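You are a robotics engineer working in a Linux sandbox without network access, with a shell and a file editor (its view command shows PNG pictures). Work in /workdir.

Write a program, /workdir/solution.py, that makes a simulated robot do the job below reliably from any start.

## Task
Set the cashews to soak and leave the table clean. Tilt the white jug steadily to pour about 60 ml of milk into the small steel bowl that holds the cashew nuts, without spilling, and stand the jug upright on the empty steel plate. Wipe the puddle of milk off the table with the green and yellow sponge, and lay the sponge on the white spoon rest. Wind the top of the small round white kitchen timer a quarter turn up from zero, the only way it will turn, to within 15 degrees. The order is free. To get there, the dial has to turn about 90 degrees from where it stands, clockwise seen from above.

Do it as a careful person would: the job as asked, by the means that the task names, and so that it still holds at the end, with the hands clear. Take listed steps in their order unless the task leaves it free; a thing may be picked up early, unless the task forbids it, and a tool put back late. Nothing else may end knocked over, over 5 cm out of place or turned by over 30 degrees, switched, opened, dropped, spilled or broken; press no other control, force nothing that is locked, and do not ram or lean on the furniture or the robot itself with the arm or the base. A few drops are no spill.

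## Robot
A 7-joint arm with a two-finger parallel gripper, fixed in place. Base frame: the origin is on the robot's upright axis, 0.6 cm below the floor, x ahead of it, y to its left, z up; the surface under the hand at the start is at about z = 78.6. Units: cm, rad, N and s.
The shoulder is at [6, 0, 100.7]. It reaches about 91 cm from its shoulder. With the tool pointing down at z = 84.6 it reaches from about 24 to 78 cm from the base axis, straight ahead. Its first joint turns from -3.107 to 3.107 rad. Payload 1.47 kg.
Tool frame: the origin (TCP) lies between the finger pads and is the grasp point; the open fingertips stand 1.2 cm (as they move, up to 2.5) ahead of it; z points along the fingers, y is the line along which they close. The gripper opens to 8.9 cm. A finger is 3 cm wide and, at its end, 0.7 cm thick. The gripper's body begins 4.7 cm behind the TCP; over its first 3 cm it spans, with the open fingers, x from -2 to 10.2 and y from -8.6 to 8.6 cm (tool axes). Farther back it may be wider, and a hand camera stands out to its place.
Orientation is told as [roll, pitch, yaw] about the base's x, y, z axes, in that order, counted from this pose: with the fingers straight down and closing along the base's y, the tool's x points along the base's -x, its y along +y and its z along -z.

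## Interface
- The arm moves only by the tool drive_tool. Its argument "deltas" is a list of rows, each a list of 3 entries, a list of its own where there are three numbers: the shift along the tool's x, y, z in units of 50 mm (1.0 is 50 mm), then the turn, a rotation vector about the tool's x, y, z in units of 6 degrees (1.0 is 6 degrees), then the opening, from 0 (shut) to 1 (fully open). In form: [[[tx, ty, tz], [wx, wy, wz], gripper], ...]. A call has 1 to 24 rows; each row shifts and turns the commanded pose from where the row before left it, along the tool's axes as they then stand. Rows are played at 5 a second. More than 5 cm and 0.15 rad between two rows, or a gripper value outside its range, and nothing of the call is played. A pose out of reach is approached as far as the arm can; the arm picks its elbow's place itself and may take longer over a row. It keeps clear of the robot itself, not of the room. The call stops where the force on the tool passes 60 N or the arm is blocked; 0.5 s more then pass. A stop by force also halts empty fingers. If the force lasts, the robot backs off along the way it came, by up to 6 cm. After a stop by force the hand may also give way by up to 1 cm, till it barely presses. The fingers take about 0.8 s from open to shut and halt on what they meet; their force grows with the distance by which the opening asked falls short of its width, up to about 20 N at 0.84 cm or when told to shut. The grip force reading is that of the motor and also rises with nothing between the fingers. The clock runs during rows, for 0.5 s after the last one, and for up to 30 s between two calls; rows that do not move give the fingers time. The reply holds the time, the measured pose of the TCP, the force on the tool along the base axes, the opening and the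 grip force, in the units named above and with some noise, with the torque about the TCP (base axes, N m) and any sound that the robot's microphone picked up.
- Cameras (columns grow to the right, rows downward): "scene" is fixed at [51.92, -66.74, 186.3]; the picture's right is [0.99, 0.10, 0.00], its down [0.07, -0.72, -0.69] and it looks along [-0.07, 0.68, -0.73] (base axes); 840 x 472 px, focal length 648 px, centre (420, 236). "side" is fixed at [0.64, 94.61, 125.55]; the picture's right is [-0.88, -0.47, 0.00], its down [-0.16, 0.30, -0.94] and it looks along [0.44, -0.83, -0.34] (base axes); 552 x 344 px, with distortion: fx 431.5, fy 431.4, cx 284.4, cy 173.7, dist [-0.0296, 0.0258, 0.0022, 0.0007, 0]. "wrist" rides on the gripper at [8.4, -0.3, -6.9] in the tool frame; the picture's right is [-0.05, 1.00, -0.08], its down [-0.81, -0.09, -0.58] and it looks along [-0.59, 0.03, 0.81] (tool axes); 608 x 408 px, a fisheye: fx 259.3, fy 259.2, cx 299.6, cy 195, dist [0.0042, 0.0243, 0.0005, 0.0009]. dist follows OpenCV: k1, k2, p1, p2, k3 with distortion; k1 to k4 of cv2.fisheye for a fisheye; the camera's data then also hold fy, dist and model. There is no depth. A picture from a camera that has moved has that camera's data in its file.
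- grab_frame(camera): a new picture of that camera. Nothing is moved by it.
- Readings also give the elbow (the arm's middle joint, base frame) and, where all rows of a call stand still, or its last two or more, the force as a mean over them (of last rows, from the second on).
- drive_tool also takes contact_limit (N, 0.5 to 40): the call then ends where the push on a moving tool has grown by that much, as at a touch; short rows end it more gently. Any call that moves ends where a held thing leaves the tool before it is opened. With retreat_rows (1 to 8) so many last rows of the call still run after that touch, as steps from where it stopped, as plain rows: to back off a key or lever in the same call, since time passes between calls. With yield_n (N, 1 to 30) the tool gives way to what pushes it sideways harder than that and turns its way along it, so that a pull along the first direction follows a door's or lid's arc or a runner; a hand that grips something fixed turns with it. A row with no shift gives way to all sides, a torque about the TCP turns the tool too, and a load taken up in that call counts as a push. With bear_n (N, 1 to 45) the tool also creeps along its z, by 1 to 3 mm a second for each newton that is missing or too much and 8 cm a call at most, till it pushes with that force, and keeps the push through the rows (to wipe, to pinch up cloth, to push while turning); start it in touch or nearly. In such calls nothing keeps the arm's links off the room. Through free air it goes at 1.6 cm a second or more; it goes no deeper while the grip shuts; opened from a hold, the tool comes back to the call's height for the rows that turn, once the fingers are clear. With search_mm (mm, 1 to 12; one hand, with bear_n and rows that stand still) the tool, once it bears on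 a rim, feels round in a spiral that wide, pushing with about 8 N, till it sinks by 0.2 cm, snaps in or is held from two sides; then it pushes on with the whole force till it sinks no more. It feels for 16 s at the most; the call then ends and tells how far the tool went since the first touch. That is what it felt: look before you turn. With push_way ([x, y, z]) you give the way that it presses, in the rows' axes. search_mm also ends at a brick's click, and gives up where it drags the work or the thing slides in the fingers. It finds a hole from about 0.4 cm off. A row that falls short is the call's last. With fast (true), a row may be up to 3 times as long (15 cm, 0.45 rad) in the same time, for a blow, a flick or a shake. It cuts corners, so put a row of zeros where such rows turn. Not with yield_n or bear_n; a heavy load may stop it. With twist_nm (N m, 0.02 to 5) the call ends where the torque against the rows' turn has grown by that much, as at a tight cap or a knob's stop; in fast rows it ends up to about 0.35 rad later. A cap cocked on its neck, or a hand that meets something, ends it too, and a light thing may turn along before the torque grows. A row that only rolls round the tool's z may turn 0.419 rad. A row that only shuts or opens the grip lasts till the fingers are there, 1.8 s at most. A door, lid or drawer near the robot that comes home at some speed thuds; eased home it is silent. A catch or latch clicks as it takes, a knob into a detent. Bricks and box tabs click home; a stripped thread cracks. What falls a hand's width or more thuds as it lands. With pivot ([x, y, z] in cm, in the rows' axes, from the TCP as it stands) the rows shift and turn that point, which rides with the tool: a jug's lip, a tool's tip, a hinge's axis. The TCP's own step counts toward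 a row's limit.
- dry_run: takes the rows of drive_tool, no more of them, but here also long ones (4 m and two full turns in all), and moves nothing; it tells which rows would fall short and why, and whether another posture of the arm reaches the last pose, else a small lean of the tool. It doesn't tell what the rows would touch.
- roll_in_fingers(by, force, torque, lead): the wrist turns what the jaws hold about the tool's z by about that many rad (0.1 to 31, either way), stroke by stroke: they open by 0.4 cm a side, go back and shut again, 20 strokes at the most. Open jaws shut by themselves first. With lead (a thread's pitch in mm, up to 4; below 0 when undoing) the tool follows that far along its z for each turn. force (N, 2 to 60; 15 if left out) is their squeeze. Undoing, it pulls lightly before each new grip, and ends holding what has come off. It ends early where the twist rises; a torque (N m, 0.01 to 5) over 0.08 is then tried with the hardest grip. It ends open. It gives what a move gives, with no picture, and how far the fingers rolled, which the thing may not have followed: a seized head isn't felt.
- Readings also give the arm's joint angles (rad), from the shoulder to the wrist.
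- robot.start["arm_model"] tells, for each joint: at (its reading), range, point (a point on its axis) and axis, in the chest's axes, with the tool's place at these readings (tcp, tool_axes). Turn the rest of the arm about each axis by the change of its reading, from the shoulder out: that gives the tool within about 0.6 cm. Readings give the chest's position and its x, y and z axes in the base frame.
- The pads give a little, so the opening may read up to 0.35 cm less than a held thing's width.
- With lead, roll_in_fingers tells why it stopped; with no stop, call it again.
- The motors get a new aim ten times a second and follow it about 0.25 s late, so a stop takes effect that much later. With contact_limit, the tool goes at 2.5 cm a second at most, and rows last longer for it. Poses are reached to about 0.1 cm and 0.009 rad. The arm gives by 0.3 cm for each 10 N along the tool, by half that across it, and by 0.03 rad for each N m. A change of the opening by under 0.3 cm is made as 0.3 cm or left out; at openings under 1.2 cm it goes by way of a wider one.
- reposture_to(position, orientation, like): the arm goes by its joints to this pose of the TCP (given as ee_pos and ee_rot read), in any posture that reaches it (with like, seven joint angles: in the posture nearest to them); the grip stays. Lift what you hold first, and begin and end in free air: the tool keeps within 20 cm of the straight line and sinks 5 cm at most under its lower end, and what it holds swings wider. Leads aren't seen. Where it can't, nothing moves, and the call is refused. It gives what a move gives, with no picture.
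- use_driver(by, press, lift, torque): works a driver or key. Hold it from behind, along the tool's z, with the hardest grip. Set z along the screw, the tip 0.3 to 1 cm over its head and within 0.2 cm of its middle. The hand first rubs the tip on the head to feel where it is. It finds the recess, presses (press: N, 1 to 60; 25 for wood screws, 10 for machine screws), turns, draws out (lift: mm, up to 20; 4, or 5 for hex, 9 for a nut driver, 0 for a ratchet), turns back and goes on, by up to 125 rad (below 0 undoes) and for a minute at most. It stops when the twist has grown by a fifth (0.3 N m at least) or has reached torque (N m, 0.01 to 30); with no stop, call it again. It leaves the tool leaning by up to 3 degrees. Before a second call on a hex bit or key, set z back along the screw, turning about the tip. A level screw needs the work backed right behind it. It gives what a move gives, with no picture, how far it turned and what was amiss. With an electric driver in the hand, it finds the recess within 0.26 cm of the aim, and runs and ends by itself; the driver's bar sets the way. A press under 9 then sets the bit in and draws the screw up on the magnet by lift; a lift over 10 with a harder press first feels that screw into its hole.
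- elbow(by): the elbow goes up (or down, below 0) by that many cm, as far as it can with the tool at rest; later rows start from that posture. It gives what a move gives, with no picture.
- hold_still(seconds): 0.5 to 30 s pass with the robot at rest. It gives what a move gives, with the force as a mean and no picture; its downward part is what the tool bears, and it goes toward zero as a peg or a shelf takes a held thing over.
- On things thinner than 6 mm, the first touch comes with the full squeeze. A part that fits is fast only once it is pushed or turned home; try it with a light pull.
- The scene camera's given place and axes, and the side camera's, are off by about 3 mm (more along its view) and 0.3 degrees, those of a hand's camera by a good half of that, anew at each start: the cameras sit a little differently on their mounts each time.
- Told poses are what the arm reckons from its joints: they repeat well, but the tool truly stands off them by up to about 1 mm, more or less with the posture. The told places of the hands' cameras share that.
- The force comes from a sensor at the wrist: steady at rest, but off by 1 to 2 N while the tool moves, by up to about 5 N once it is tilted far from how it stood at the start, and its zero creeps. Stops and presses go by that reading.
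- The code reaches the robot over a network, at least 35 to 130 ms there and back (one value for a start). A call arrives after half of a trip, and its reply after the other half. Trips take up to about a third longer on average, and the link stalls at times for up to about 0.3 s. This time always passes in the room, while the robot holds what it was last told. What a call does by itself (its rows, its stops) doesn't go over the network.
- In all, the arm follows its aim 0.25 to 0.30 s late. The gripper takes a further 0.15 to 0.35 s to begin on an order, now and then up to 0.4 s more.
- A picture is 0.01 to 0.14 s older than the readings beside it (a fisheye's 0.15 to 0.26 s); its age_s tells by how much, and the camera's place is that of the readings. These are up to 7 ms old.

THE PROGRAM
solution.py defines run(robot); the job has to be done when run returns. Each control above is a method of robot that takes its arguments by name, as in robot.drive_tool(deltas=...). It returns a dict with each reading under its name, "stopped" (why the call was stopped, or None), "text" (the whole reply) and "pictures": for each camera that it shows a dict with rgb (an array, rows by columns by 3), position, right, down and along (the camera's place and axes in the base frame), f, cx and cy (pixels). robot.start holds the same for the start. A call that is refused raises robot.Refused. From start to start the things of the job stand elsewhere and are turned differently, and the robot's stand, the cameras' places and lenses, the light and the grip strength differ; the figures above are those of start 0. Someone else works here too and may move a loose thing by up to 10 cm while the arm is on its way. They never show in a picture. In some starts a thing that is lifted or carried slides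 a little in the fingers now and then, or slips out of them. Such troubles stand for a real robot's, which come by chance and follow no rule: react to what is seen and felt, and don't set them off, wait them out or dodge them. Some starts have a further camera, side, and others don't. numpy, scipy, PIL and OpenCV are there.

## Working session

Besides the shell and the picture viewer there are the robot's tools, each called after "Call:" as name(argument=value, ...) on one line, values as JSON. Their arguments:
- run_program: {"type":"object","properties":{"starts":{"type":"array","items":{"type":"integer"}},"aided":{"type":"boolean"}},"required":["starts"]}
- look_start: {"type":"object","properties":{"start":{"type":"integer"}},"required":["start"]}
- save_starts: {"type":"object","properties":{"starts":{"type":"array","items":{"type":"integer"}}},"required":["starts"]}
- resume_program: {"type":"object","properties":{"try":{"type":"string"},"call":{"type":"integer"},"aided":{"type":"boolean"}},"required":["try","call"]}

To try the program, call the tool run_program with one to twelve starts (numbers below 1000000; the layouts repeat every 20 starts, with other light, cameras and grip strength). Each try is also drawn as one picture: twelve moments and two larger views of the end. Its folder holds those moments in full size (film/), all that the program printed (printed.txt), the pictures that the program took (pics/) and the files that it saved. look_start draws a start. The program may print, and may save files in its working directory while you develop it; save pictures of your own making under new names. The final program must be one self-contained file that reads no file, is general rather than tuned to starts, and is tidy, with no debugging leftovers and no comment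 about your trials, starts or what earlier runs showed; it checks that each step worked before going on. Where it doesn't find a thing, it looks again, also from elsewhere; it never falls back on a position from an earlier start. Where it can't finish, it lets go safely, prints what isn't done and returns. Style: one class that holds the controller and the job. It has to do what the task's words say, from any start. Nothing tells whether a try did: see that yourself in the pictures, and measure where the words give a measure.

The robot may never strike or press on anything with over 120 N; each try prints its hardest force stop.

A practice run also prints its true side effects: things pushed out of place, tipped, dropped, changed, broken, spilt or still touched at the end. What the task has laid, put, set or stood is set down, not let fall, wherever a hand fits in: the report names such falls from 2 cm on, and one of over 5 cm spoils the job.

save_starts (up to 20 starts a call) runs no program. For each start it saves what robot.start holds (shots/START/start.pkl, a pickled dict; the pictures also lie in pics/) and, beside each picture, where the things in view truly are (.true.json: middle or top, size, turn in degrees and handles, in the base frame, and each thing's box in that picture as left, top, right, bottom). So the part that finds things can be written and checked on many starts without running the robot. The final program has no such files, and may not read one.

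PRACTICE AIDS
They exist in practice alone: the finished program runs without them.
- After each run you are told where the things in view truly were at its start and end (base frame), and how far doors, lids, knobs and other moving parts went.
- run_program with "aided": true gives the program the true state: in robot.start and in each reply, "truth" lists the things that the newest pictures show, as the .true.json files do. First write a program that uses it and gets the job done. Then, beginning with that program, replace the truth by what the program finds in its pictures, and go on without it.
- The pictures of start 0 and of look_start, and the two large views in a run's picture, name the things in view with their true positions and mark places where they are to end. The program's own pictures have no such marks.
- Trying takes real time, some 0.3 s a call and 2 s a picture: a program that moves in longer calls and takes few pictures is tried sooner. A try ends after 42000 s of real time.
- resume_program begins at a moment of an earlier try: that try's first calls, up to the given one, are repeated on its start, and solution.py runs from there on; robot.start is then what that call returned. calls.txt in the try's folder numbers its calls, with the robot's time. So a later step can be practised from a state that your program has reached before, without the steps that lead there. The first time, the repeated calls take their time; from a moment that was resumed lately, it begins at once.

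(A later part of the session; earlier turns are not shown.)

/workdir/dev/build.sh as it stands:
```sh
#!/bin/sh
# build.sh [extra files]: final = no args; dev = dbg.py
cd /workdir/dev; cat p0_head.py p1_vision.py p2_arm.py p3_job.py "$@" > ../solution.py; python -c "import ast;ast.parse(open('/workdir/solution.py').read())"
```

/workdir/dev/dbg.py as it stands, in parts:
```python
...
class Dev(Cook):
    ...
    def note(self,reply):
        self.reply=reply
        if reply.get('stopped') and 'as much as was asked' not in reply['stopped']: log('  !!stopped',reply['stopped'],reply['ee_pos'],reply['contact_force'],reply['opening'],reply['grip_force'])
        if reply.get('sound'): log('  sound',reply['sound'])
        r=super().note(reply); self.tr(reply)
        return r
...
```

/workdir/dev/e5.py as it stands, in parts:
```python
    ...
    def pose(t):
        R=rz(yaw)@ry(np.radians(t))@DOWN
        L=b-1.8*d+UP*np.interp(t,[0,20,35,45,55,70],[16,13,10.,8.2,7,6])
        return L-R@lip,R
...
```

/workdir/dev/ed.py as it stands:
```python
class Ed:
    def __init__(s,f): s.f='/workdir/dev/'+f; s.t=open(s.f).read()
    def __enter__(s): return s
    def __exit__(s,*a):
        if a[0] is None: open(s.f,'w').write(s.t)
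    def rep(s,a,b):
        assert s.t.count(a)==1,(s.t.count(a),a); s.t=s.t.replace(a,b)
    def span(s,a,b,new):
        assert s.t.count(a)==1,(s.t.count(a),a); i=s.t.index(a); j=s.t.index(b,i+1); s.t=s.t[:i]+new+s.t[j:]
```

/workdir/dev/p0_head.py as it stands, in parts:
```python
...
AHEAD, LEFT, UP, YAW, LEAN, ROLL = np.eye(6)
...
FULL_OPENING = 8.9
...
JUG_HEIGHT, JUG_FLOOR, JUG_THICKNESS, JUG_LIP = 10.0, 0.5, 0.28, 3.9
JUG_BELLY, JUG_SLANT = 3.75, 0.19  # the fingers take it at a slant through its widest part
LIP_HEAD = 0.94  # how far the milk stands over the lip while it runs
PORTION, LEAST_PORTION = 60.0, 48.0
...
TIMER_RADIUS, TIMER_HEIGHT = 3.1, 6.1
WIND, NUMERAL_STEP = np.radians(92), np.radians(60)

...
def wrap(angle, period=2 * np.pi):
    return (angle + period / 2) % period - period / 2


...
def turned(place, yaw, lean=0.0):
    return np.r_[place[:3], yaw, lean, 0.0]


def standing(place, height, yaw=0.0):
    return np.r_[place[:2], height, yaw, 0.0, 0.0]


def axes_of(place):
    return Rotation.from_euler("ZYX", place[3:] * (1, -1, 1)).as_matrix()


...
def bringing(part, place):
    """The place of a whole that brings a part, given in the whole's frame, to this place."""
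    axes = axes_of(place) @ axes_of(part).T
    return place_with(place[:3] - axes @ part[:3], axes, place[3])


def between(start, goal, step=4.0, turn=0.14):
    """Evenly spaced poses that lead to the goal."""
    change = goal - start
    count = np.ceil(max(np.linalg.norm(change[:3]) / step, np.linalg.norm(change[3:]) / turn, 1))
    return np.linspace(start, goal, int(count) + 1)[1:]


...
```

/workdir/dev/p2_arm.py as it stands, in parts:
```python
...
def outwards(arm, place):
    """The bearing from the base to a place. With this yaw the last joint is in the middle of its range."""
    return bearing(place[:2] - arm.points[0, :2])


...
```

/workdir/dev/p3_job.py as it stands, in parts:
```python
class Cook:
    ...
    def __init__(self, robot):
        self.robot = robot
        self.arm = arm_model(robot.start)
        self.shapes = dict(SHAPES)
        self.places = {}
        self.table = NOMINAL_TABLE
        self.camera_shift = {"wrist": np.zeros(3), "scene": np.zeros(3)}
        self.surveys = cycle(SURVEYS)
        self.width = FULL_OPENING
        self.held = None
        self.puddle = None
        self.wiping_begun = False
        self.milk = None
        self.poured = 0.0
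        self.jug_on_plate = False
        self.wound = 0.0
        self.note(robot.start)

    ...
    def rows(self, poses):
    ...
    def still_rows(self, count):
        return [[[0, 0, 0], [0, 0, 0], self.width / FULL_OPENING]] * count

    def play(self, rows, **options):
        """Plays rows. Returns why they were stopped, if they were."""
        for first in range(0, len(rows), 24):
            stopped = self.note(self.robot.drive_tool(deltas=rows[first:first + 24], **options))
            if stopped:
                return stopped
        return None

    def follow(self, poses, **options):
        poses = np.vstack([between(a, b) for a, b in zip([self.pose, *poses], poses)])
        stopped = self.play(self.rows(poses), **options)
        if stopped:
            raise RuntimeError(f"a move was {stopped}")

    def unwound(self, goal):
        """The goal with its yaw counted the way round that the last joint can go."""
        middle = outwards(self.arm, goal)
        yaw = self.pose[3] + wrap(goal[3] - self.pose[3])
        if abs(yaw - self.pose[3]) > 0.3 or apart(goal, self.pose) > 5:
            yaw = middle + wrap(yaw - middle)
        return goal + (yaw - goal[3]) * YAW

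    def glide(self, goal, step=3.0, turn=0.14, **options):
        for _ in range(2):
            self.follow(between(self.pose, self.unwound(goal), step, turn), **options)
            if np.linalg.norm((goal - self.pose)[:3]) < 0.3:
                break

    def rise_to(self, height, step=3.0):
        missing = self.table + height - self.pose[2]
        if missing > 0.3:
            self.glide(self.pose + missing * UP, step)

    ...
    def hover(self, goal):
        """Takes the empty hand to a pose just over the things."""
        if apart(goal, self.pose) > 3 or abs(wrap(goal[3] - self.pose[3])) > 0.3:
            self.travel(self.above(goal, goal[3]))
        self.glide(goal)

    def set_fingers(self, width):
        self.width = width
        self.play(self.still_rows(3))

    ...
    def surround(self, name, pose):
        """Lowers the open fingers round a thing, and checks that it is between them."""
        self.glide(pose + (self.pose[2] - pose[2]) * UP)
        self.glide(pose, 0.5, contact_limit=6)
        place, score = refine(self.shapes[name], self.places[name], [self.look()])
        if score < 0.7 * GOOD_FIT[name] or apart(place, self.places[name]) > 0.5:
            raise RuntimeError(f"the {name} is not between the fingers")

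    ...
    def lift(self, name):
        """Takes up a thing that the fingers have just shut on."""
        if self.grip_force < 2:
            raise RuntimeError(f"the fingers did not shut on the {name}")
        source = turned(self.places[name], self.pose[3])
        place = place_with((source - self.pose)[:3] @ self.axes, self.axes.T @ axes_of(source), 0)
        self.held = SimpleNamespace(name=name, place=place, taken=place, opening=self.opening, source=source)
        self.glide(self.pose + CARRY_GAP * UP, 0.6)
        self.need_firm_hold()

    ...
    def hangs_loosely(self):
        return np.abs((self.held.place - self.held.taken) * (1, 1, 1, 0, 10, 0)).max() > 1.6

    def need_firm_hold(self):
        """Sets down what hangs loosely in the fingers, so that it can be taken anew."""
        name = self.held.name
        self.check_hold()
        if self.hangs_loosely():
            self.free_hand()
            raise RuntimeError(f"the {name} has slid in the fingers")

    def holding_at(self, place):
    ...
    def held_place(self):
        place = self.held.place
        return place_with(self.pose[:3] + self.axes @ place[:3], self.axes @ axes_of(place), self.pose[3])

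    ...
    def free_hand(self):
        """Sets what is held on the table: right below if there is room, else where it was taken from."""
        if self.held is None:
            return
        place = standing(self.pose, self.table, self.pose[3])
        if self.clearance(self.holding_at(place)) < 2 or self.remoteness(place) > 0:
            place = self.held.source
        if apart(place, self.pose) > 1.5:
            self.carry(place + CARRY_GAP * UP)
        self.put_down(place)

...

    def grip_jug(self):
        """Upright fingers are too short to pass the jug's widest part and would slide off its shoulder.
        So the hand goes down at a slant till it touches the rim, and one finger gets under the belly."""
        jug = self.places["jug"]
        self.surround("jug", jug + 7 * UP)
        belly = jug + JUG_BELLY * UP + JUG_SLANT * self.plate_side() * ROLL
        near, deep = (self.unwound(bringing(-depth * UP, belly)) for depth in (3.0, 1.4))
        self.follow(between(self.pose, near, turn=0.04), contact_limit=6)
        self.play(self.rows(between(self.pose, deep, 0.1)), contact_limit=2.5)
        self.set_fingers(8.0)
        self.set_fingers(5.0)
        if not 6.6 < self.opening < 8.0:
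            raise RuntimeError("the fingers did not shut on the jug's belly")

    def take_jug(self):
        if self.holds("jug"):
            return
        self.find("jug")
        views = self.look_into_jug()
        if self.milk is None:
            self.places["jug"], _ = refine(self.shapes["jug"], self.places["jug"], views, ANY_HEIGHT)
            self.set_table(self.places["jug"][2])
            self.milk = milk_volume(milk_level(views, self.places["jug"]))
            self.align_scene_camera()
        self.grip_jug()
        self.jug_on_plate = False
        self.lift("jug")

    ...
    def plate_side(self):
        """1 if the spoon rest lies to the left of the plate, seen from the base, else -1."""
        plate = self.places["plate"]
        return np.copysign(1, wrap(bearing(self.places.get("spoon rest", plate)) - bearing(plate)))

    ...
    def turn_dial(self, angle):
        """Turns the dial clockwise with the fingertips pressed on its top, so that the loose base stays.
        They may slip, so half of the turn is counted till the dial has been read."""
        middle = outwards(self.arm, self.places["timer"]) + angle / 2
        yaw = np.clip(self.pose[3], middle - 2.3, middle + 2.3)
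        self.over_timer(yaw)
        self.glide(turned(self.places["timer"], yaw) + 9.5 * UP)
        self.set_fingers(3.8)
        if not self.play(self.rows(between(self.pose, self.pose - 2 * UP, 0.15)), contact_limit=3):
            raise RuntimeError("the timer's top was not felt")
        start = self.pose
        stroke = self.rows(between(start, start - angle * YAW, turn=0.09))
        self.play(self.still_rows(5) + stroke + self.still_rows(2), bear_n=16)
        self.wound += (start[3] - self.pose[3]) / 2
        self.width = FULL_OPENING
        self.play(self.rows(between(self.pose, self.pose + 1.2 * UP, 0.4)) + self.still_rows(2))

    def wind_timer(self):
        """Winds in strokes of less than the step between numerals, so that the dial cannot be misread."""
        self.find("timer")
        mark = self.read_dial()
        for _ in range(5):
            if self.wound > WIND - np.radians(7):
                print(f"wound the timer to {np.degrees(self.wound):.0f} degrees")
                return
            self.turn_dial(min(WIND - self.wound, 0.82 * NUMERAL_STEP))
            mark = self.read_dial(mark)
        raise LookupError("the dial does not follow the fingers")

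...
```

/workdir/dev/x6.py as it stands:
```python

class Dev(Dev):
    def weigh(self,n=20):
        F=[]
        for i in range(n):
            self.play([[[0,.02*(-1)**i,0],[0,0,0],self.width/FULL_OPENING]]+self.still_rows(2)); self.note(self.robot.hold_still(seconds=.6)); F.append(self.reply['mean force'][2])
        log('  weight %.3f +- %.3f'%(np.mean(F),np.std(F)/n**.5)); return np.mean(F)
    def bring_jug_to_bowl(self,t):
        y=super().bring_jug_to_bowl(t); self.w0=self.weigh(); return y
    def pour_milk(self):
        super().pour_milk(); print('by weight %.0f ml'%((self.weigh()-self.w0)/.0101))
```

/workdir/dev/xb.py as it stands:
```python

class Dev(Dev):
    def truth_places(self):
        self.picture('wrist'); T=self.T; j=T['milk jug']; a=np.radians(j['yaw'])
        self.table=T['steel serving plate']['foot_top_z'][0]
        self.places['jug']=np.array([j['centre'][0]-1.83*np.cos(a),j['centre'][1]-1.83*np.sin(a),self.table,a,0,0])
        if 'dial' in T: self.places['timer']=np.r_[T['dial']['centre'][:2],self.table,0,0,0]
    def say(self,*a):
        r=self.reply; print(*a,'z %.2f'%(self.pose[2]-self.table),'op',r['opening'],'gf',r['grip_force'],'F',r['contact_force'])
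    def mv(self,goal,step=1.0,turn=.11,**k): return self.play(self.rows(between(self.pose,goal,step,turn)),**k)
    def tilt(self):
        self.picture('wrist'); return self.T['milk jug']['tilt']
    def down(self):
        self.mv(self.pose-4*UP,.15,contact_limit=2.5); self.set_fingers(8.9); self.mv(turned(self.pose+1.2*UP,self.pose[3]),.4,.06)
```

```bash
cd /workdir/dev
cat > x7.py <<'E'

class Dev(Dev):
    def work(self):
        self.truth_places(); j=self.places['jug']; self.hover(j+13*UP); self.glide(j+7*UP,1.0)
        for dyaw,roll in ((.196,0),(.196,.24),(.196,.29),(.196,.34),(-.196,.24),(-.196,.29),(-.196,.34),(0,.29)):
            self.truth_places(); j=self.places['jug']; b=j+3.75*UP+roll*ROLL+dyaw*YAW
            near,deep=(self.unwound(bringing(-d*UP,b)) for d in (3.2,1.4)); near[3]=deep[3]=self.pose[3]+wrap(near[3]-self.pose[3])
            self.mv(near,1,.06); self.mv(deep,.1,contact_limit=2.5); self.set_fingers(8); self.set_fingers(5); z=self.pose[2]-self.table; o=[self.opening]; F=self.reply['contact_force']
            g=self.pose+1.0*UP; g[5]=min(roll,.205); self.mv(g,.3); o+=[self.opening]
            s=np.sign(self.joints[6]); p=self.pose
            for a in (1.5,0,1.5,0,1.5,0):
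                if self.opening<7.1 and a: break
                self.note(self.robot.hold_still(seconds=8)); self.mv(p+s*a*YAW+a*UP,1,.11); o+=[self.opening]
            print('rolled',dyaw,roll,'z %.2f'%z,F,o,'tilt',self.tilt()); self.mv(turned(self.pose,self.pose[3]) if self.opening<7.3 else self.pose); self.down()
        self.rise_to(14)
E
./build.sh dbg.py xb.py x7.py
```

```text
(no output)
```

Call:
run_program(starts=[69,70,60], aided=true)

```text
start 69: the program ran to its end; ended at 384 s after 150 calls; force stops 0; side effects: none; picture: runs/026_start69/film.png
truly, at the start (base frame, cm): milk jug middle [38.1, -36.9, 82.4], turned 162.0 degrees; cashew bowl middle [45.6, -21.8, 79.5], turned 91.0 degrees; steel serving plate middle [67.1, -22.6, 78.6], turned -84.0 degrees; sponge middle [37.9, 3.1, 79.1]; spoon rest middle [66.4, -5.8, 78.9], turned -176.0 degrees; dial middle [38.0, 30.1, 82.2], turned to 0.0 degrees (shut 0.0, open 355.0); cashew middle [43.6, -21.9, 78.2], turned -157.0 degrees; cashew middle [45.7, -23.9, 78.2], turned -69.0 degrees; cashew middle [46.0, -22.6, 78.4], turned -66.0 degrees; cashew middle [45.6, -21.3, 78.2], turned 118.0 degrees; cashew middle [45.5, -19.6, 78.2], turned 109.0 degrees; cashew middle [47.7, -21.7, 78.2], turned 22.0 degrees
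truly, at the end (base frame, cm): milk jug middle [39.8, -34.6, 82.4], turned 173.0 degrees; cashew bowl middle [45.6, -21.8, 79.5], turned 91.0 degrees; steel serving plate middle [67.1, -22.6, 78.6], turned -84.0 degrees; sponge middle [37.9, 3.1, 79.1]; spoon rest middle [66.4, -5.8, 78.9], turned -176.0 degrees; dial middle [38.0, 30.1, 82.2], turned to 0.0 degrees (shut 0.0, open 355.0); cashew middle [45.7, -23.9, 78.2], turned -69.0 degrees; cashew middle [46.0, -22.6, 78.4], turned -66.0 degrees; cashew middle [43.6, -21.9, 78.2], turned -157.0 degrees; cashew middle [45.6, -21.3, 78.2], turned 118.0 degrees; cashew middle [47.7, -21.7, 78.2], turned 22.0 degrees; cashew middle [45.5, -19.6, 78.2], turned 109.0 degrees; wooden spatula middle [69.4, -38.3, 78.0], turned 0.0 degrees
truly, parts that move: dial turns from 0 (shut) to 355 (open) degrees: 0 at the start, 0 to 0 on the way, 0 at the end
rolled 0.196 0 z 5.53 [0.0, 0.4, 2.1] [7.31, 7.04] tilt 0
rolled 0.196 0.24 z 6.10 [0.4, 0.4, 4.0] [7.59, 7.57, 7.57, 7.57, 7.57, 7.57, 7.57, 7.57] tilt 1
rolled 0.196 0.29 z 6.25 [0.2, 0.6, 6.0] [7.57, 7.57, 7.57, 7.57, 6.51, 6.51] tilt 9
rolled 0.196 0.34 z 6.31 [0.5, 0.0, 2.8] [7.59, 7.59, 7.57, 7.57, 7.57, 7.57, 6.37, 6.39] tilt 10
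rolled -0.196 0.24 z 6.15 [0.3, 0.5, 3.7] [7.57, 6.97] tilt 8
rolled -0.196 0.29 z 6.23 [0.6, 0.4, 4.0] [7.57, 6.92] tilt 6
rolled -0.196 0.34 z 6.33 [0.1, 0.0, 2.9] [7.59, 7.59, 6.28, 6.44] tilt 9
rolled 0 0.29 z 6.20 [0.3, -0.3, 2.9] [7.64, 7.59, 6.39, 6.49] tilt 9

start 70: the program ran to its end; ended at 567 s after 178 calls; force stops 0; side effects: none; picture: runs/026_start70/film.png
truly, at the start (base frame, cm): milk jug middle [60.5, -8.9, 83.4], turned -129.0 degrees; cashew bowl middle [48.8, 1.2, 80.5], turned -109.0 degrees; steel serving plate middle [75.7, 18.4, 79.6], turned -36.0 degrees; sponge middle [28.5, 24.4, 80.1]; spoon rest middle [66.9, 33.4, 79.9], turned -148.0 degrees; dial middle [15.6, 41.6, 83.2], turned to 0.0 degrees (shut 0.0, open 355.0); plantain slice middle [51.3, 40.7, 79.8]; plantain slice middle [51.3, 43.8, 80.2]; plantain slice middle [54.9, 42.3, 79.4]; plantain slice middle [49.3, 45.9, 79.4]; plantain slice middle [50.3, 47.9, 80.5]; yellow bowl middle [53.9, 46.2, 81.0], turned -50.0 degrees; plantain slice middle [58.5, 42.3, 79.7]; plantain slice middle [53.9, 46.0, 79.4]; plantain slice middle [58.4, 45.5, 80.4]; plantain slice middle [53.9, 49.8, 80.0]
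truly, at the end (base frame, cm): milk jug middle [57.9, -6.0, 83.4], turned -127.0 degrees; cashew bowl middle [48.8, 1.2, 80.5], turned -109.0 degrees; steel serving plate middle [75.7, 18.4, 79.6], turned -36.0 degrees; sponge middle [28.5, 24.4, 80.1]; spoon rest middle [66.9, 33.4, 79.9], turned -148.0 degrees; dial middle [15.6, 41.6, 83.2], turned to 0.0 degrees (shut 0.0, open 355.0); cashew middle [50.8, 0.6, 79.2], turned 3.0 degrees; cashew middle [48.2, -0.9, 79.2], turned -91.0 degrees; cashew middle [48.7, 0.7, 79.2], turned -82.0 degrees; cashew middle [48.8, 2.1, 79.4], turned 94.0 degrees; cashew middle [49.5, 3.2, 79.2], turned 91.0 degrees; cashew middle [46.9, 1.9, 79.2], turned -178.0 degrees; wooden spatula middle [89.7, 11.7, 79.0], turned 42.0 degrees
truly, parts that move: dial turns from 0 (shut) to 355 (open) degrees: 0 at the start, 0 to 0 on the way, 0 at the end
rolled 0.196 0 z 5.48 [0.6, -0.1, 2.9] [7.31, 7.31, 7.31, 7.31, 7.31, 7.31, 7.31, 7.31] tilt 0
rolled 0.196 0.24 z 5.96 [-0.3, -0.5, 2.5] [7.65, 7.55, 7.55, 7.55, 7.55, 7.55, 7.55, 7.55] tilt 1
rolled 0.196 0.29 z 6.03 [-0.4, 0.1, 2.9] [7.72, 7.62, 7.62, 7.62, 7.62, 7.62, 7.62, 7.55] tilt 1
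rolled 0.196 0.34 z 6.10 [0.2, -0.1, 0.6] [7.68, 7.55, 7.55, 7.55, 7.55, 6.73] tilt 7
rolled -0.196 0.24 z 5.95 [-0.3, 0.7, 1.8] [7.68, 7.55, 7.55, 7.55, 6.97, 6.97] tilt 8
rolled -0.196 0.29 z 6.02 [0.7, 0.5, 2.6] [7.68, 7.55, 7.55, 7.55, 7.55, 6.83] tilt 8
rolled -0.196 0.34 z 6.11 [0.6, 0.6, 2.4] [7.68, 7.55, 6.8, 6.8] tilt 7
rolled 0 0.29 z 6.09 [-0.6, -0.1, 3.2] [7.68, 7.62, 6.83, 6.83] tilt 10

start 60: the program ran to its end; ended at 586 s after 182 calls; force stops 0; side effects: none; picture: runs/026_start60/film.png
truly, at the start (base frame, cm): milk jug middle [61.3, 1.1, 83.6], turned -166.0 degrees; cashew bowl middle [50.1, 13.7, 80.6], turned -180.0 degrees; steel serving plate middle [70.8, 27.8, 79.8], turned -42.0 degrees; sponge middle [38.4, 38.8, 80.2]; spoon rest middle [59.7, 42.2, 80.0], turned -149.0 degrees; dial middle [25.7, 32.6, 83.4], turned to 0.0 degrees (shut 0.0, open 355.0); kitchen timer middle [25.7, 32.6, 80.3], turned 8.0 degrees; plantain slice middle [45.0, 48.1, 79.9]; cashew middle [50.0, 15.8, 79.4], turned 112.0 degrees; cashew middle [47.9, 13.6, 79.4], turned -162.0 degrees; plantain slice middle [44.7, 51.1, 80.3]; cashew middle [49.6, 13.7, 79.4], turned -153.0 degrees; cashew middle [50.9, 14.1, 79.5], turned 24.0 degrees; plantain slice middle [48.4, 49.9, 79.5]; cashew middle [52.2, 13.8, 79.4], turned 21.0 degrees; cashew middle [50.1, 11.7, 79.4], turned -68.0 degrees
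truly, at the end (base frame, cm): milk jug middle [61.0, 4.3, 83.6], turned -164.0 degrees; cashew bowl middle [50.1, 13.7, 80.6], turned -180.0 degrees; steel serving plate middle [70.8, 27.8, 79.8], turned -42.0 degrees; sponge middle [38.4, 38.8, 80.2]; spoon rest middle [59.7, 42.2, 80.0], turned -149.0 degrees; dial middle [25.7, 32.6, 83.4], turned to 0.0 degrees (shut 0.0, open 355.0); cashew middle [52.2, 13.8, 79.4], turned 21.0 degrees; cashew middle [50.1, 11.7, 79.4], turned -68.0 degrees; cashew middle [50.9, 14.1, 79.5], turned 24.0 degrees; cashew middle [49.6, 13.7, 79.4], turned -153.0 degrees; cashew middle [50.0, 15.8, 79.4], turned 112.0 degrees; cashew middle [47.9, 13.6, 79.4], turned -162.0 degrees; wooden spatula middle [87.0, 22.0, 79.1], turned 44.0 degrees; spoon middle [80.5, 40.9, 79.5], turned 131.0 degrees
truly, parts that move: dial turns from 0 (shut) to 355 (open) degrees: 0 at the start, 0 to 0 on the way, 0 at the end
rolled 0.196 0 z 5.40 [0.4, -0.4, 3.2] [7.48, 7.48, 7.48, 7.48, 7.48, 7.31, 7.31, 7.31] tilt 0
rolled 0.196 0.24 z 6.00 [0.7, 0.6, 2.0] [7.68, 7.68, 7.68, 7.68, 7.68, 7.68, 7.55, 7.55] tilt 1
rolled 0.196 0.29 z 6.03 [-0.6, 0.6, 3.5] [7.75, 7.75, 7.75, 7.75, 7.51, 7.51, 7.48, 7.48] tilt 2
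rolled 0.196 0.34 z 6.13 [0.1, -0.9, 0.5] [7.85, 7.0] tilt 4
rolled -0.196 0.24 z 5.94 [0.2, -0.1, 1.5] [7.68, 7.68, 7.68, 7.68, 7.65, 7.65, 7.65, 7.65] tilt 0
rolled -0.196 0.29 z 6.02 [0.1, 0.3, 3.5] [7.75, 7.75, 7.75, 7.0] tilt 6
rolled -0.196 0.34 z 6.11 [-0.4, -0.9, 0.3] [7.79, 7.79, 7.79, 7.79, 7.79, 7.79, 7.79, 7.79] tilt 2
rolled 0 0.29 z 6.05 [0.2, -1.1, 0.2] [7.79, 7.79, 7.79, 7.62, 7.07, 7.07] tilt 6
```

```bash
cd /workdir/dev; python - <<'E'
from ed import Ed
with Ed('p0_head.py') as e:
    e.span("JUG_BELLY, JUG_SLANT","LIP_HEAD","JUG_BELLY, JUG_GRASP, JUG_SLANT = 3.75, 5.9, 0.23\nJUG_FACET = np.pi / 16  # at this turn the pads lie flat on the wall\n")
    e.rep("np.radians(92), np.radians(60)","np.radians(90), np.radians(60)")
with Ed('p3_job.py') as e:
    e.span("    def grip_jug(self):","    def take_jug",'''    def grip_jug(self):
        """Upright fingers end just above the jug's widest part. If it has slid from there, the hand goes
        down at a slant till it touches the rim, so that one finger gets under the belly."""
        side = self.plate_side()
        jug = self.places["jug"] + side * JUG_FACET * YAW
        self.surround("jug", jug + JUG_GRASP * UP)
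        if "jug" in self.slippery:
            belly = jug + JUG_BELLY * UP + side * JUG_SLANT * ROLL
            near, deep = (self.unwound(bringing(-depth * UP, belly)) for depth in (3.0, 1.4))
            self.follow(between(self.pose, near, turn=0.05))
            self.play(self.rows(between(self.pose, deep, 0.1)), contact_limit=2.5)
        self.set_fingers(8.0)
        self.set_fingers(5.0)
        if not 6.6 < self.opening < 8.0:
            raise RuntimeError("the fingers did not shut on the jug's belly")

''')
    e.rep("        self.held = None\n        self.puddle","        self.held = None\n        self.slippery = set()\n        self.puddle")
    e.rep("        source = turned(self.places[name], self.pose[3])\n",
          "        source = self.places[name]\n        source = turned(source, self.pose[3] + wrap(source[3] - self.pose[3], self.shapes[name].period))\n")
    e.rep('''        if self.hangs_loosely():
            self.free_hand()
''','''        if self.hangs_loosely():
            self.slippery.add(name)
            self.free_hand()
''')
    e.rep("        place = standing(self.pose, self.table, self.pose[3])\n","        place = standing(self.pose, self.table, self.held_place()[3])\n")
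    e.rep("WIND - np.radians(7)","WIND - np.radians(6)")
    e.rep("min(WIND - self.wound, 0.82 * NUMERAL_STEP)","min(WIND - self.wound + np.radians(6), NUMERAL_STEP - np.radians(10))")
E
cat > x9.py <<'E'

class Dev(Dev):
    def st(self):
        self.truth_places(); d=self.T['dial']; A=axes_of(self.t0)
        return 'hand %s timer %s dial %.0f base %s F %s'%(np.round((self.pose-self.t0)[:3]@A,2).tolist(),np.round((self.places['timer']-self.t0)[:3]@A,1)[:2].tolist(),d['now']-self.d0,self.T['kitchen timer']['yaw'],self.F)
    def work(self):
        self.truth_places(); t=self.places['timer']; y=outwards(self.arm,t); self.hover(turned(t,y)+13*UP)
        for w,push,bear,dy in ((3.8,16,1,0),(3.8,16,1,1.5),(3.8,16,0,0),(3.0,16,1,0),(4.4,16,1,0),(3.8,10,1,0),(3.8,24,1,0)):
            self.truth_places(); self.t0=turned(self.places['timer'],y); self.d0=self.T['dial']['now']; self.glide(self.t0+9.5*UP+dy*YAW); self.set_fingers(w)
            self.mv(self.pose-2*UP,.15,contact_limit=3); self.F=self.reply['contact_force']; print('var',w,push,bear,dy)
            self.play(self.still_rows(5),bear_n=push); self.F=self.reply['contact_force']; print('  pressed',self.st())
            s=self.pose; self.play(self.rows(between(s,s-.75*YAW,turn=.09))+self.still_rows(2),**({'bear_n':push} if bear else {})); self.F=self.reply['contact_force']; print('  turned ',self.st())
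            self.width=8.9; self.play(self.rows(between(self.pose,self.pose+1.2*UP,.4))+self.still_rows(2)); self.F=''; print('  off    ',self.st())
        self.rise_to(14)
E
./build.sh dbg.py xb.py x9.py
```

```text
(no output)
```

Call:
run_program(starts=[69,60], aided=true)

```text
start 69: the program ran to its end; ended at 132 s after 103 calls; force stops 0; side effects: none; picture: runs/027_start69/film.png
truly, at the start (base frame, cm): milk jug middle [38.1, -36.9, 82.4], turned 162.0 degrees; cashew bowl middle [45.6, -21.8, 79.5], turned 91.0 degrees; steel serving plate middle [67.1, -22.6, 78.6], turned -84.0 degrees; sponge middle [37.9, 3.1, 79.1]; spoon rest middle [66.4, -5.8, 78.9], turned -176.0 degrees; dial middle [38.0, 30.1, 82.2], turned to 0.0 degrees (shut 0.0, open 355.0); cashew middle [43.6, -21.9, 78.2], turned -157.0 degrees; cashew middle [45.7, -23.9, 78.2], turned -69.0 degrees; cashew middle [46.0, -22.6, 78.4], turned -66.0 degrees; cashew middle [45.6, -21.3, 78.2], turned 118.0 degrees; cashew middle [45.5, -19.6, 78.2], turned 109.0 degrees; cashew middle [47.7, -21.7, 78.2], turned 22.0 degrees
truly, at the end (base frame, cm): milk jug middle [38.1, -36.9, 82.4], turned 162.0 degrees; cashew bowl middle [45.6, -21.8, 79.5], turned 91.0 degrees; steel serving plate middle [67.1, -22.6, 78.6], turned -84.0 degrees; sponge middle [37.9, 3.1, 79.1]; spoon rest middle [66.4, -5.8, 78.9], turned -176.0 degrees; dial middle [39.1, 29.8, 82.2], turned to 244.9 degrees (shut 0.0, open 355.0); kitchen timer middle [39.1, 29.8, 79.2], turned 75.0 degrees; power key middle [51.9, 36.3, 83.4], slid to -0.0 (shut 0.0, open 0.1); menu key middle [51.7, 38.9, 83.4], slid to -0.0 (shut 0.0, open 0.1); up key middle [51.5, 41.3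, 83.4], slid to -0.0 (shut 0.0, open 0.1); down key middle [50.5, 52.7, 83.4], slid to -0.0 (shut 0.0, open 0.1); plantain slice middle [59.2, 14.4, 78.4]; plantain slice middle [61.2, 15.4, 79.5]; plantain slice middle [63.2, 17.7, 78.6]; plantain slice middle [59.6, 11.5, 79.2]; plantain slice middle [57.9, 9.0, 78.8]
truly, parts that move: dial turns from 0 (shut) to 355 (open) degrees: 0 at the start, 0 to 245.5 on the way, 244.9 at the end; power key slides from 0 (shut) to 1 (open) mm: -0 at the start, -0 to -0 on the way, -0 at the end; menu key slides from 0 (shut) to 1 (open) mm: -0 at the start, -0 to -0 on the way, -0 at the end; up key slides from 0 (shut) to 1 (open) mm: -0 at the start, -0 to -0 on the way, -0 at the end; down key slides from 0 (shut) to 1 (open) mm: -0 at the start, -0 to -0 on the way, -0 at the end; timer key slides from 0 (shut) to 1 (open) mm: -0 at the start, -0 to -0 on the way, -0 at the end; lock key slides from 0 (shut) to 1 (open) mm: -0 at the start, -0 to -0 on the way, -0 at the end
var 3.8 16 1 0
  pressed hand [0.42, -0.0, 8.64] timer [0.3, -0.1] dial 0 base 84.0 F [-0.5, -1.6, 15.4]
  turned  hand [0.48, -0.1, 8.56] timer [0.2, -0.1] dial 42 base 84.0 F [1.5, -1.1, 15.7]
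  off     hand [0.06, 0.04, 8.77] timer [-0.2, -0.2] dial 42 base 84.0 F 
var 3.8 16 1 1.5
  pressed hand [0.38, -0.01, 8.53] timer [0.4, -0.1] dial -2 base 84.0 F [-0.6, -0.5, 13.0]
  turned  hand [0.49, 0.06, 8.72] timer [0.6, -0.2] dial 28 base 81.0 F [0.2, 0.1, -0.3]
  off     hand [0.47, 0.03, 9.92] timer [0.6, -0.2] dial 28 base 81.0 F 
var 3.8 16 0 0
  pressed hand [0.35, 0.02, 8.55] timer [0.2, -0.1] dial -0 base 81.0 F [-2.4, -1.1, 16.2]
  turned  hand [0.41, -0.0, 8.58] timer [0.3, 0.0] dial 37 base 80.0 F [-1.0, -3.1, 22.4]
  off     hand [-0.01, -0.02, 8.72] timer [-0.8, -0.7] dial 36 base 81.0 F 
var 3.0 16 1 0
  pressed hand [0.38, 0.04, 8.7] timer [0.4, -0.1] dial -1 base 81.0 F [-1.7, -2.4, 16.6]
  turned  hand [0.42, 0.03, 8.7] timer [0.4, 0.0] dial 41 base 80.0 F [-0.9, -1.1, 16.3]
  off     hand [0.01, 0.04, 8.87] timer [0.8, 0.9] dial 41 base 80.0 F 
var 4.4 16 1 0
  pressed hand [0.37, 0.02, 8.36] timer [0.1, 0.0] dial -0 base 80.0 F [-1.6, -0.9, 15.5]
  turned  hand [0.44, -0.04, 8.36] timer [0.4, -0.1] dial 29 base 77.0 F [-1.0, -1.7, 17.3]
  off     hand [0.06, -0.02, 8.52] timer [0.4, -0.1] dial 28 base 77.0 F 
var 3.8 10 1 0
  pressed hand [0.25, 0.0, 8.56] timer [0.2, -0.1] dial -1 base 77.0 F [-0.3, -0.9, 11.6]
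  turned  hand [0.27, 0.04, 8.59] timer [0.3, 0.0] dial 36 base 75.0 F [0.0, 0.9, 9.5]
  off     hand [0.01, 0.01, 9.16] timer [0.2, -0.1] dial 36 base 75.0 F 
var 3.8 24 1 0
  pressed hand [0.57, 0.0, 8.39] timer [0.5, -0.1] dial -1 base 75.0 F [0.8, 0.3, 21.8]
  turned  hand [0.68, 0.03, 8.59] timer [0.4, 0.0] dial 36 base 74.0 F [0.6, 0.4, 20.2]
  off     hand [0.04, -0.04, 8.3] timer [-0.5, -0.7] dial 36 base 75.0 F

start 60: the program ran to its end; ended at 134 s after 103 calls; force stops 0; side effects: none; picture: runs/027_start60/film.png
truly, at the start (base frame, cm): milk jug middle [61.3, 1.1, 83.6], turned -166.0 degrees; cashew bowl middle [50.1, 13.7, 80.6], turned -180.0 degrees; steel serving plate middle [70.8, 27.8, 79.8], turned -42.0 degrees; sponge middle [38.4, 38.8, 80.2]; spoon rest middle [59.7, 42.2, 80.0], turned -149.0 degrees; dial middle [25.7, 32.6, 83.4], turned to 0.0 degrees (shut 0.0, open 355.0); kitchen timer middle [25.7, 32.6, 80.3], turned 8.0 degrees; plantain slice middle [45.0, 48.1, 79.9]; cashew middle [50.0, 15.8, 79.4], turned 112.0 degrees; cashew middle [47.9, 13.6, 79.4], turned -162.0 degrees; plantain slice middle [44.7, 51.1, 80.3]; cashew middle [49.6, 13.7, 79.4], turned -153.0 degrees; cashew middle [50.9, 14.1, 79.5], turned 24.0 degrees; plantain slice middle [48.4, 49.9, 79.5]; cashew middle [52.2, 13.8, 79.4], turned 21.0 degrees; cashew middle [50.1, 11.7, 79.4], turned -68.0 degrees
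truly, at the end (base frame, cm): milk jug middle [61.3, 1.1, 83.6], turned -166.0 degrees; cashew bowl middle [50.1, 13.7, 80.6], turned -180.0 degrees; steel serving plate middle [70.8, 27.8, 79.8], turned -42.0 degrees; sponge middle [38.4, 38.8, 80.2]; spoon rest middle [59.7, 42.2, 80.0], turned -149.0 degrees; dial middle [26.4, 33.8, 83.4], turned to 270.8 degrees (shut 0.0, open 355.0); kitchen timer middle [26.4, 33.8, 80.3], turned 6.0 degrees; plantain slice middle [45.0, 48.1, 79.9]; plantain slice middle [44.7, 51.1, 80.3]; plantain slice middle [42.5, 53.1, 79.5]; plantain slice middle [43.4, 55.1, 80.7]; plantain slice middle [48.4, 49.9, 79.5]; yellow bowl middle [47.1, 53.7, 81.2], turned -45.0 degrees; plantain slice middle [47.2, 53.5, 79.6]; cashew middle [47.9, 13.6, 79.4], turned -162.0 degrees; cashew middle [50.0, 15.8, 79.4], turned 112.0 degrees
truly, parts that move: dial turns from 0 (shut) to 355 (open) degrees: 0 at the start, 0 to 272.4 on the way, 270.8 at the end
var 3.8 16 1 0
  pressed hand [0.29, 0.02, 8.54] timer [0.2, 0.0] dial -0 base 9.0 F [-2.5, -4.0, 16.6]
  turned  hand [0.34, -0.0, 8.56] timer [0.4, -0.0] dial 42 base 9.0 F [-1.0, -2.9, 17.3]
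  off     hand [0.0, 0.04, 8.76] timer [0.3, 0.1] dial 41 base 9.0 F 
var 3.8 16 1 1.5
  pressed hand [0.19, 0.02, 8.49] timer [0.0, 0.0] dial -1 base 9.0 F [-1.3, -4.6, 16.5]
  turned  hand [0.35, -0.01, 8.54] timer [0.2, 0.0] dial 42 base 9.0 F [-1.8, -3.5, 16.9]
  off     hand [0.03, 0.01, 8.87] timer [0.3, -0.2] dial 40 base 10.0 F 
var 3.8 16 0 0
  pressed hand [0.28, -0.0, 8.51] timer [0.1, 0.1] dial -3 base 9.0 F [-0.1, -0.9, 9.6]
  turned  hand [0.38, 0.07, 8.59] timer [0.1, -0.0] dial 27 base 9.0 F [-0.9, -1.7, 4.3]
  off     hand [0.31, 0.02, 9.67] timer [0.1, -0.1] dial 26 base 9.0 F 
var 3.0 16 1 0
  pressed hand [0.31, -0.06, 8.57] timer [0.3, 0.2] dial 0 base 8.0 F [1.0, -0.5, 11.6]
  turned  hand [0.31, -0.03, 8.43] timer [0.3, 0.1] dial 42 base 8.0 F [-1.6, -2.4, 16.9]
  off     hand [0.01, -0.01, 8.82] timer [0.3, 0.2] dial 41 base 8.0 F 
var 4.4 16 1 0
  pressed hand [0.33, -0.0, 8.24] timer [0.2, 0.0] dial -4 base 7.0 F [-1.7, -2.8, 18.1]
  turned  hand [0.3, -0.04, 8.47] timer [0.2, 0.0] dial 35 base 7.0 F [-0.9, -0.6, 4.1]
  off     hand [0.3, -0.01, 9.67] timer [0.2, 0.0] dial 34 base 7.0 F 
var 3.8 10 1 0
  pressed hand [0.25, -0.01, 8.55] timer [0.0, 0.0] dial 2 base 7.0 F [-2.5, -3.0, 10.9]
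  turned  hand [0.24, -0.1, 8.52] timer [0.1, 0.1] dial 44 base 6.0 F [-1.6, -3.2, 11.5]
  off     hand [0.05, -0.03, 9.16] timer [0.0, 0.0] dial 43 base 6.0 F 
var 3.8 24 1 0
  pressed hand [0.38, 0.04, 8.38] timer [0.1, -0.0] dial 5 base 6.0 F [-3.0, -6.9, 25.1]
  turned  hand [0.45, -0.03, 8.54] timer [0.2, 0.0] dial 48 base 6.0 F [-1.2, -4.7, 23.3]
  off     hand [0.01, -0.02, 8.38] timer [0.2, 0.0] dial 46 base 6.0 F
```

```bash
cd /workdir/dev; grep -h "stopped" ../runs/027*/log.txt | cut -c1-200; python - <<'E'
from ed import Ed
with Ed('p3_job.py') as e:
    e.rep("self.set_fingers(3.8)","self.set_fingers(3.1)")
    e.rep("bear_n=16","bear_n=14")
    e.rep('''        self.width = FULL_OPENING
        self.play(self.rows(between(self.pose, self.pose + 1.2 * UP, 0.4)) + self.still_rows(2))
''','''        self.play(self.rows(between(self.pose, self.pose + 2 * UP, 0.3)))
        self.set_fingers(FULL_OPENING)
''')
with Ed('x6.py') as e: e.rep("n=20","n=10")
E
./build.sh dbg.py x6.py
```

```text
  !!stopped stopped in row 7: the held thing left the tool; the commanded pose is now the measured one [26.27, 33.39, 87.28] [-0.9, -1.7, 4.3] 3.23 0.6
  !!stopped stopped in row 11: the held thing left the tool; the commanded pose is now the measured one [26.4, 33.68, 87.24] [-0.9, -0.6, 4.1] 3.43 0.2
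  !!stopped stopped in row 9: the held thing left the tool; the commanded pose is now the measured one [38.33, 30.09, 86.03] [0.2, 0.1, -0.3] 3.84 0.3
```

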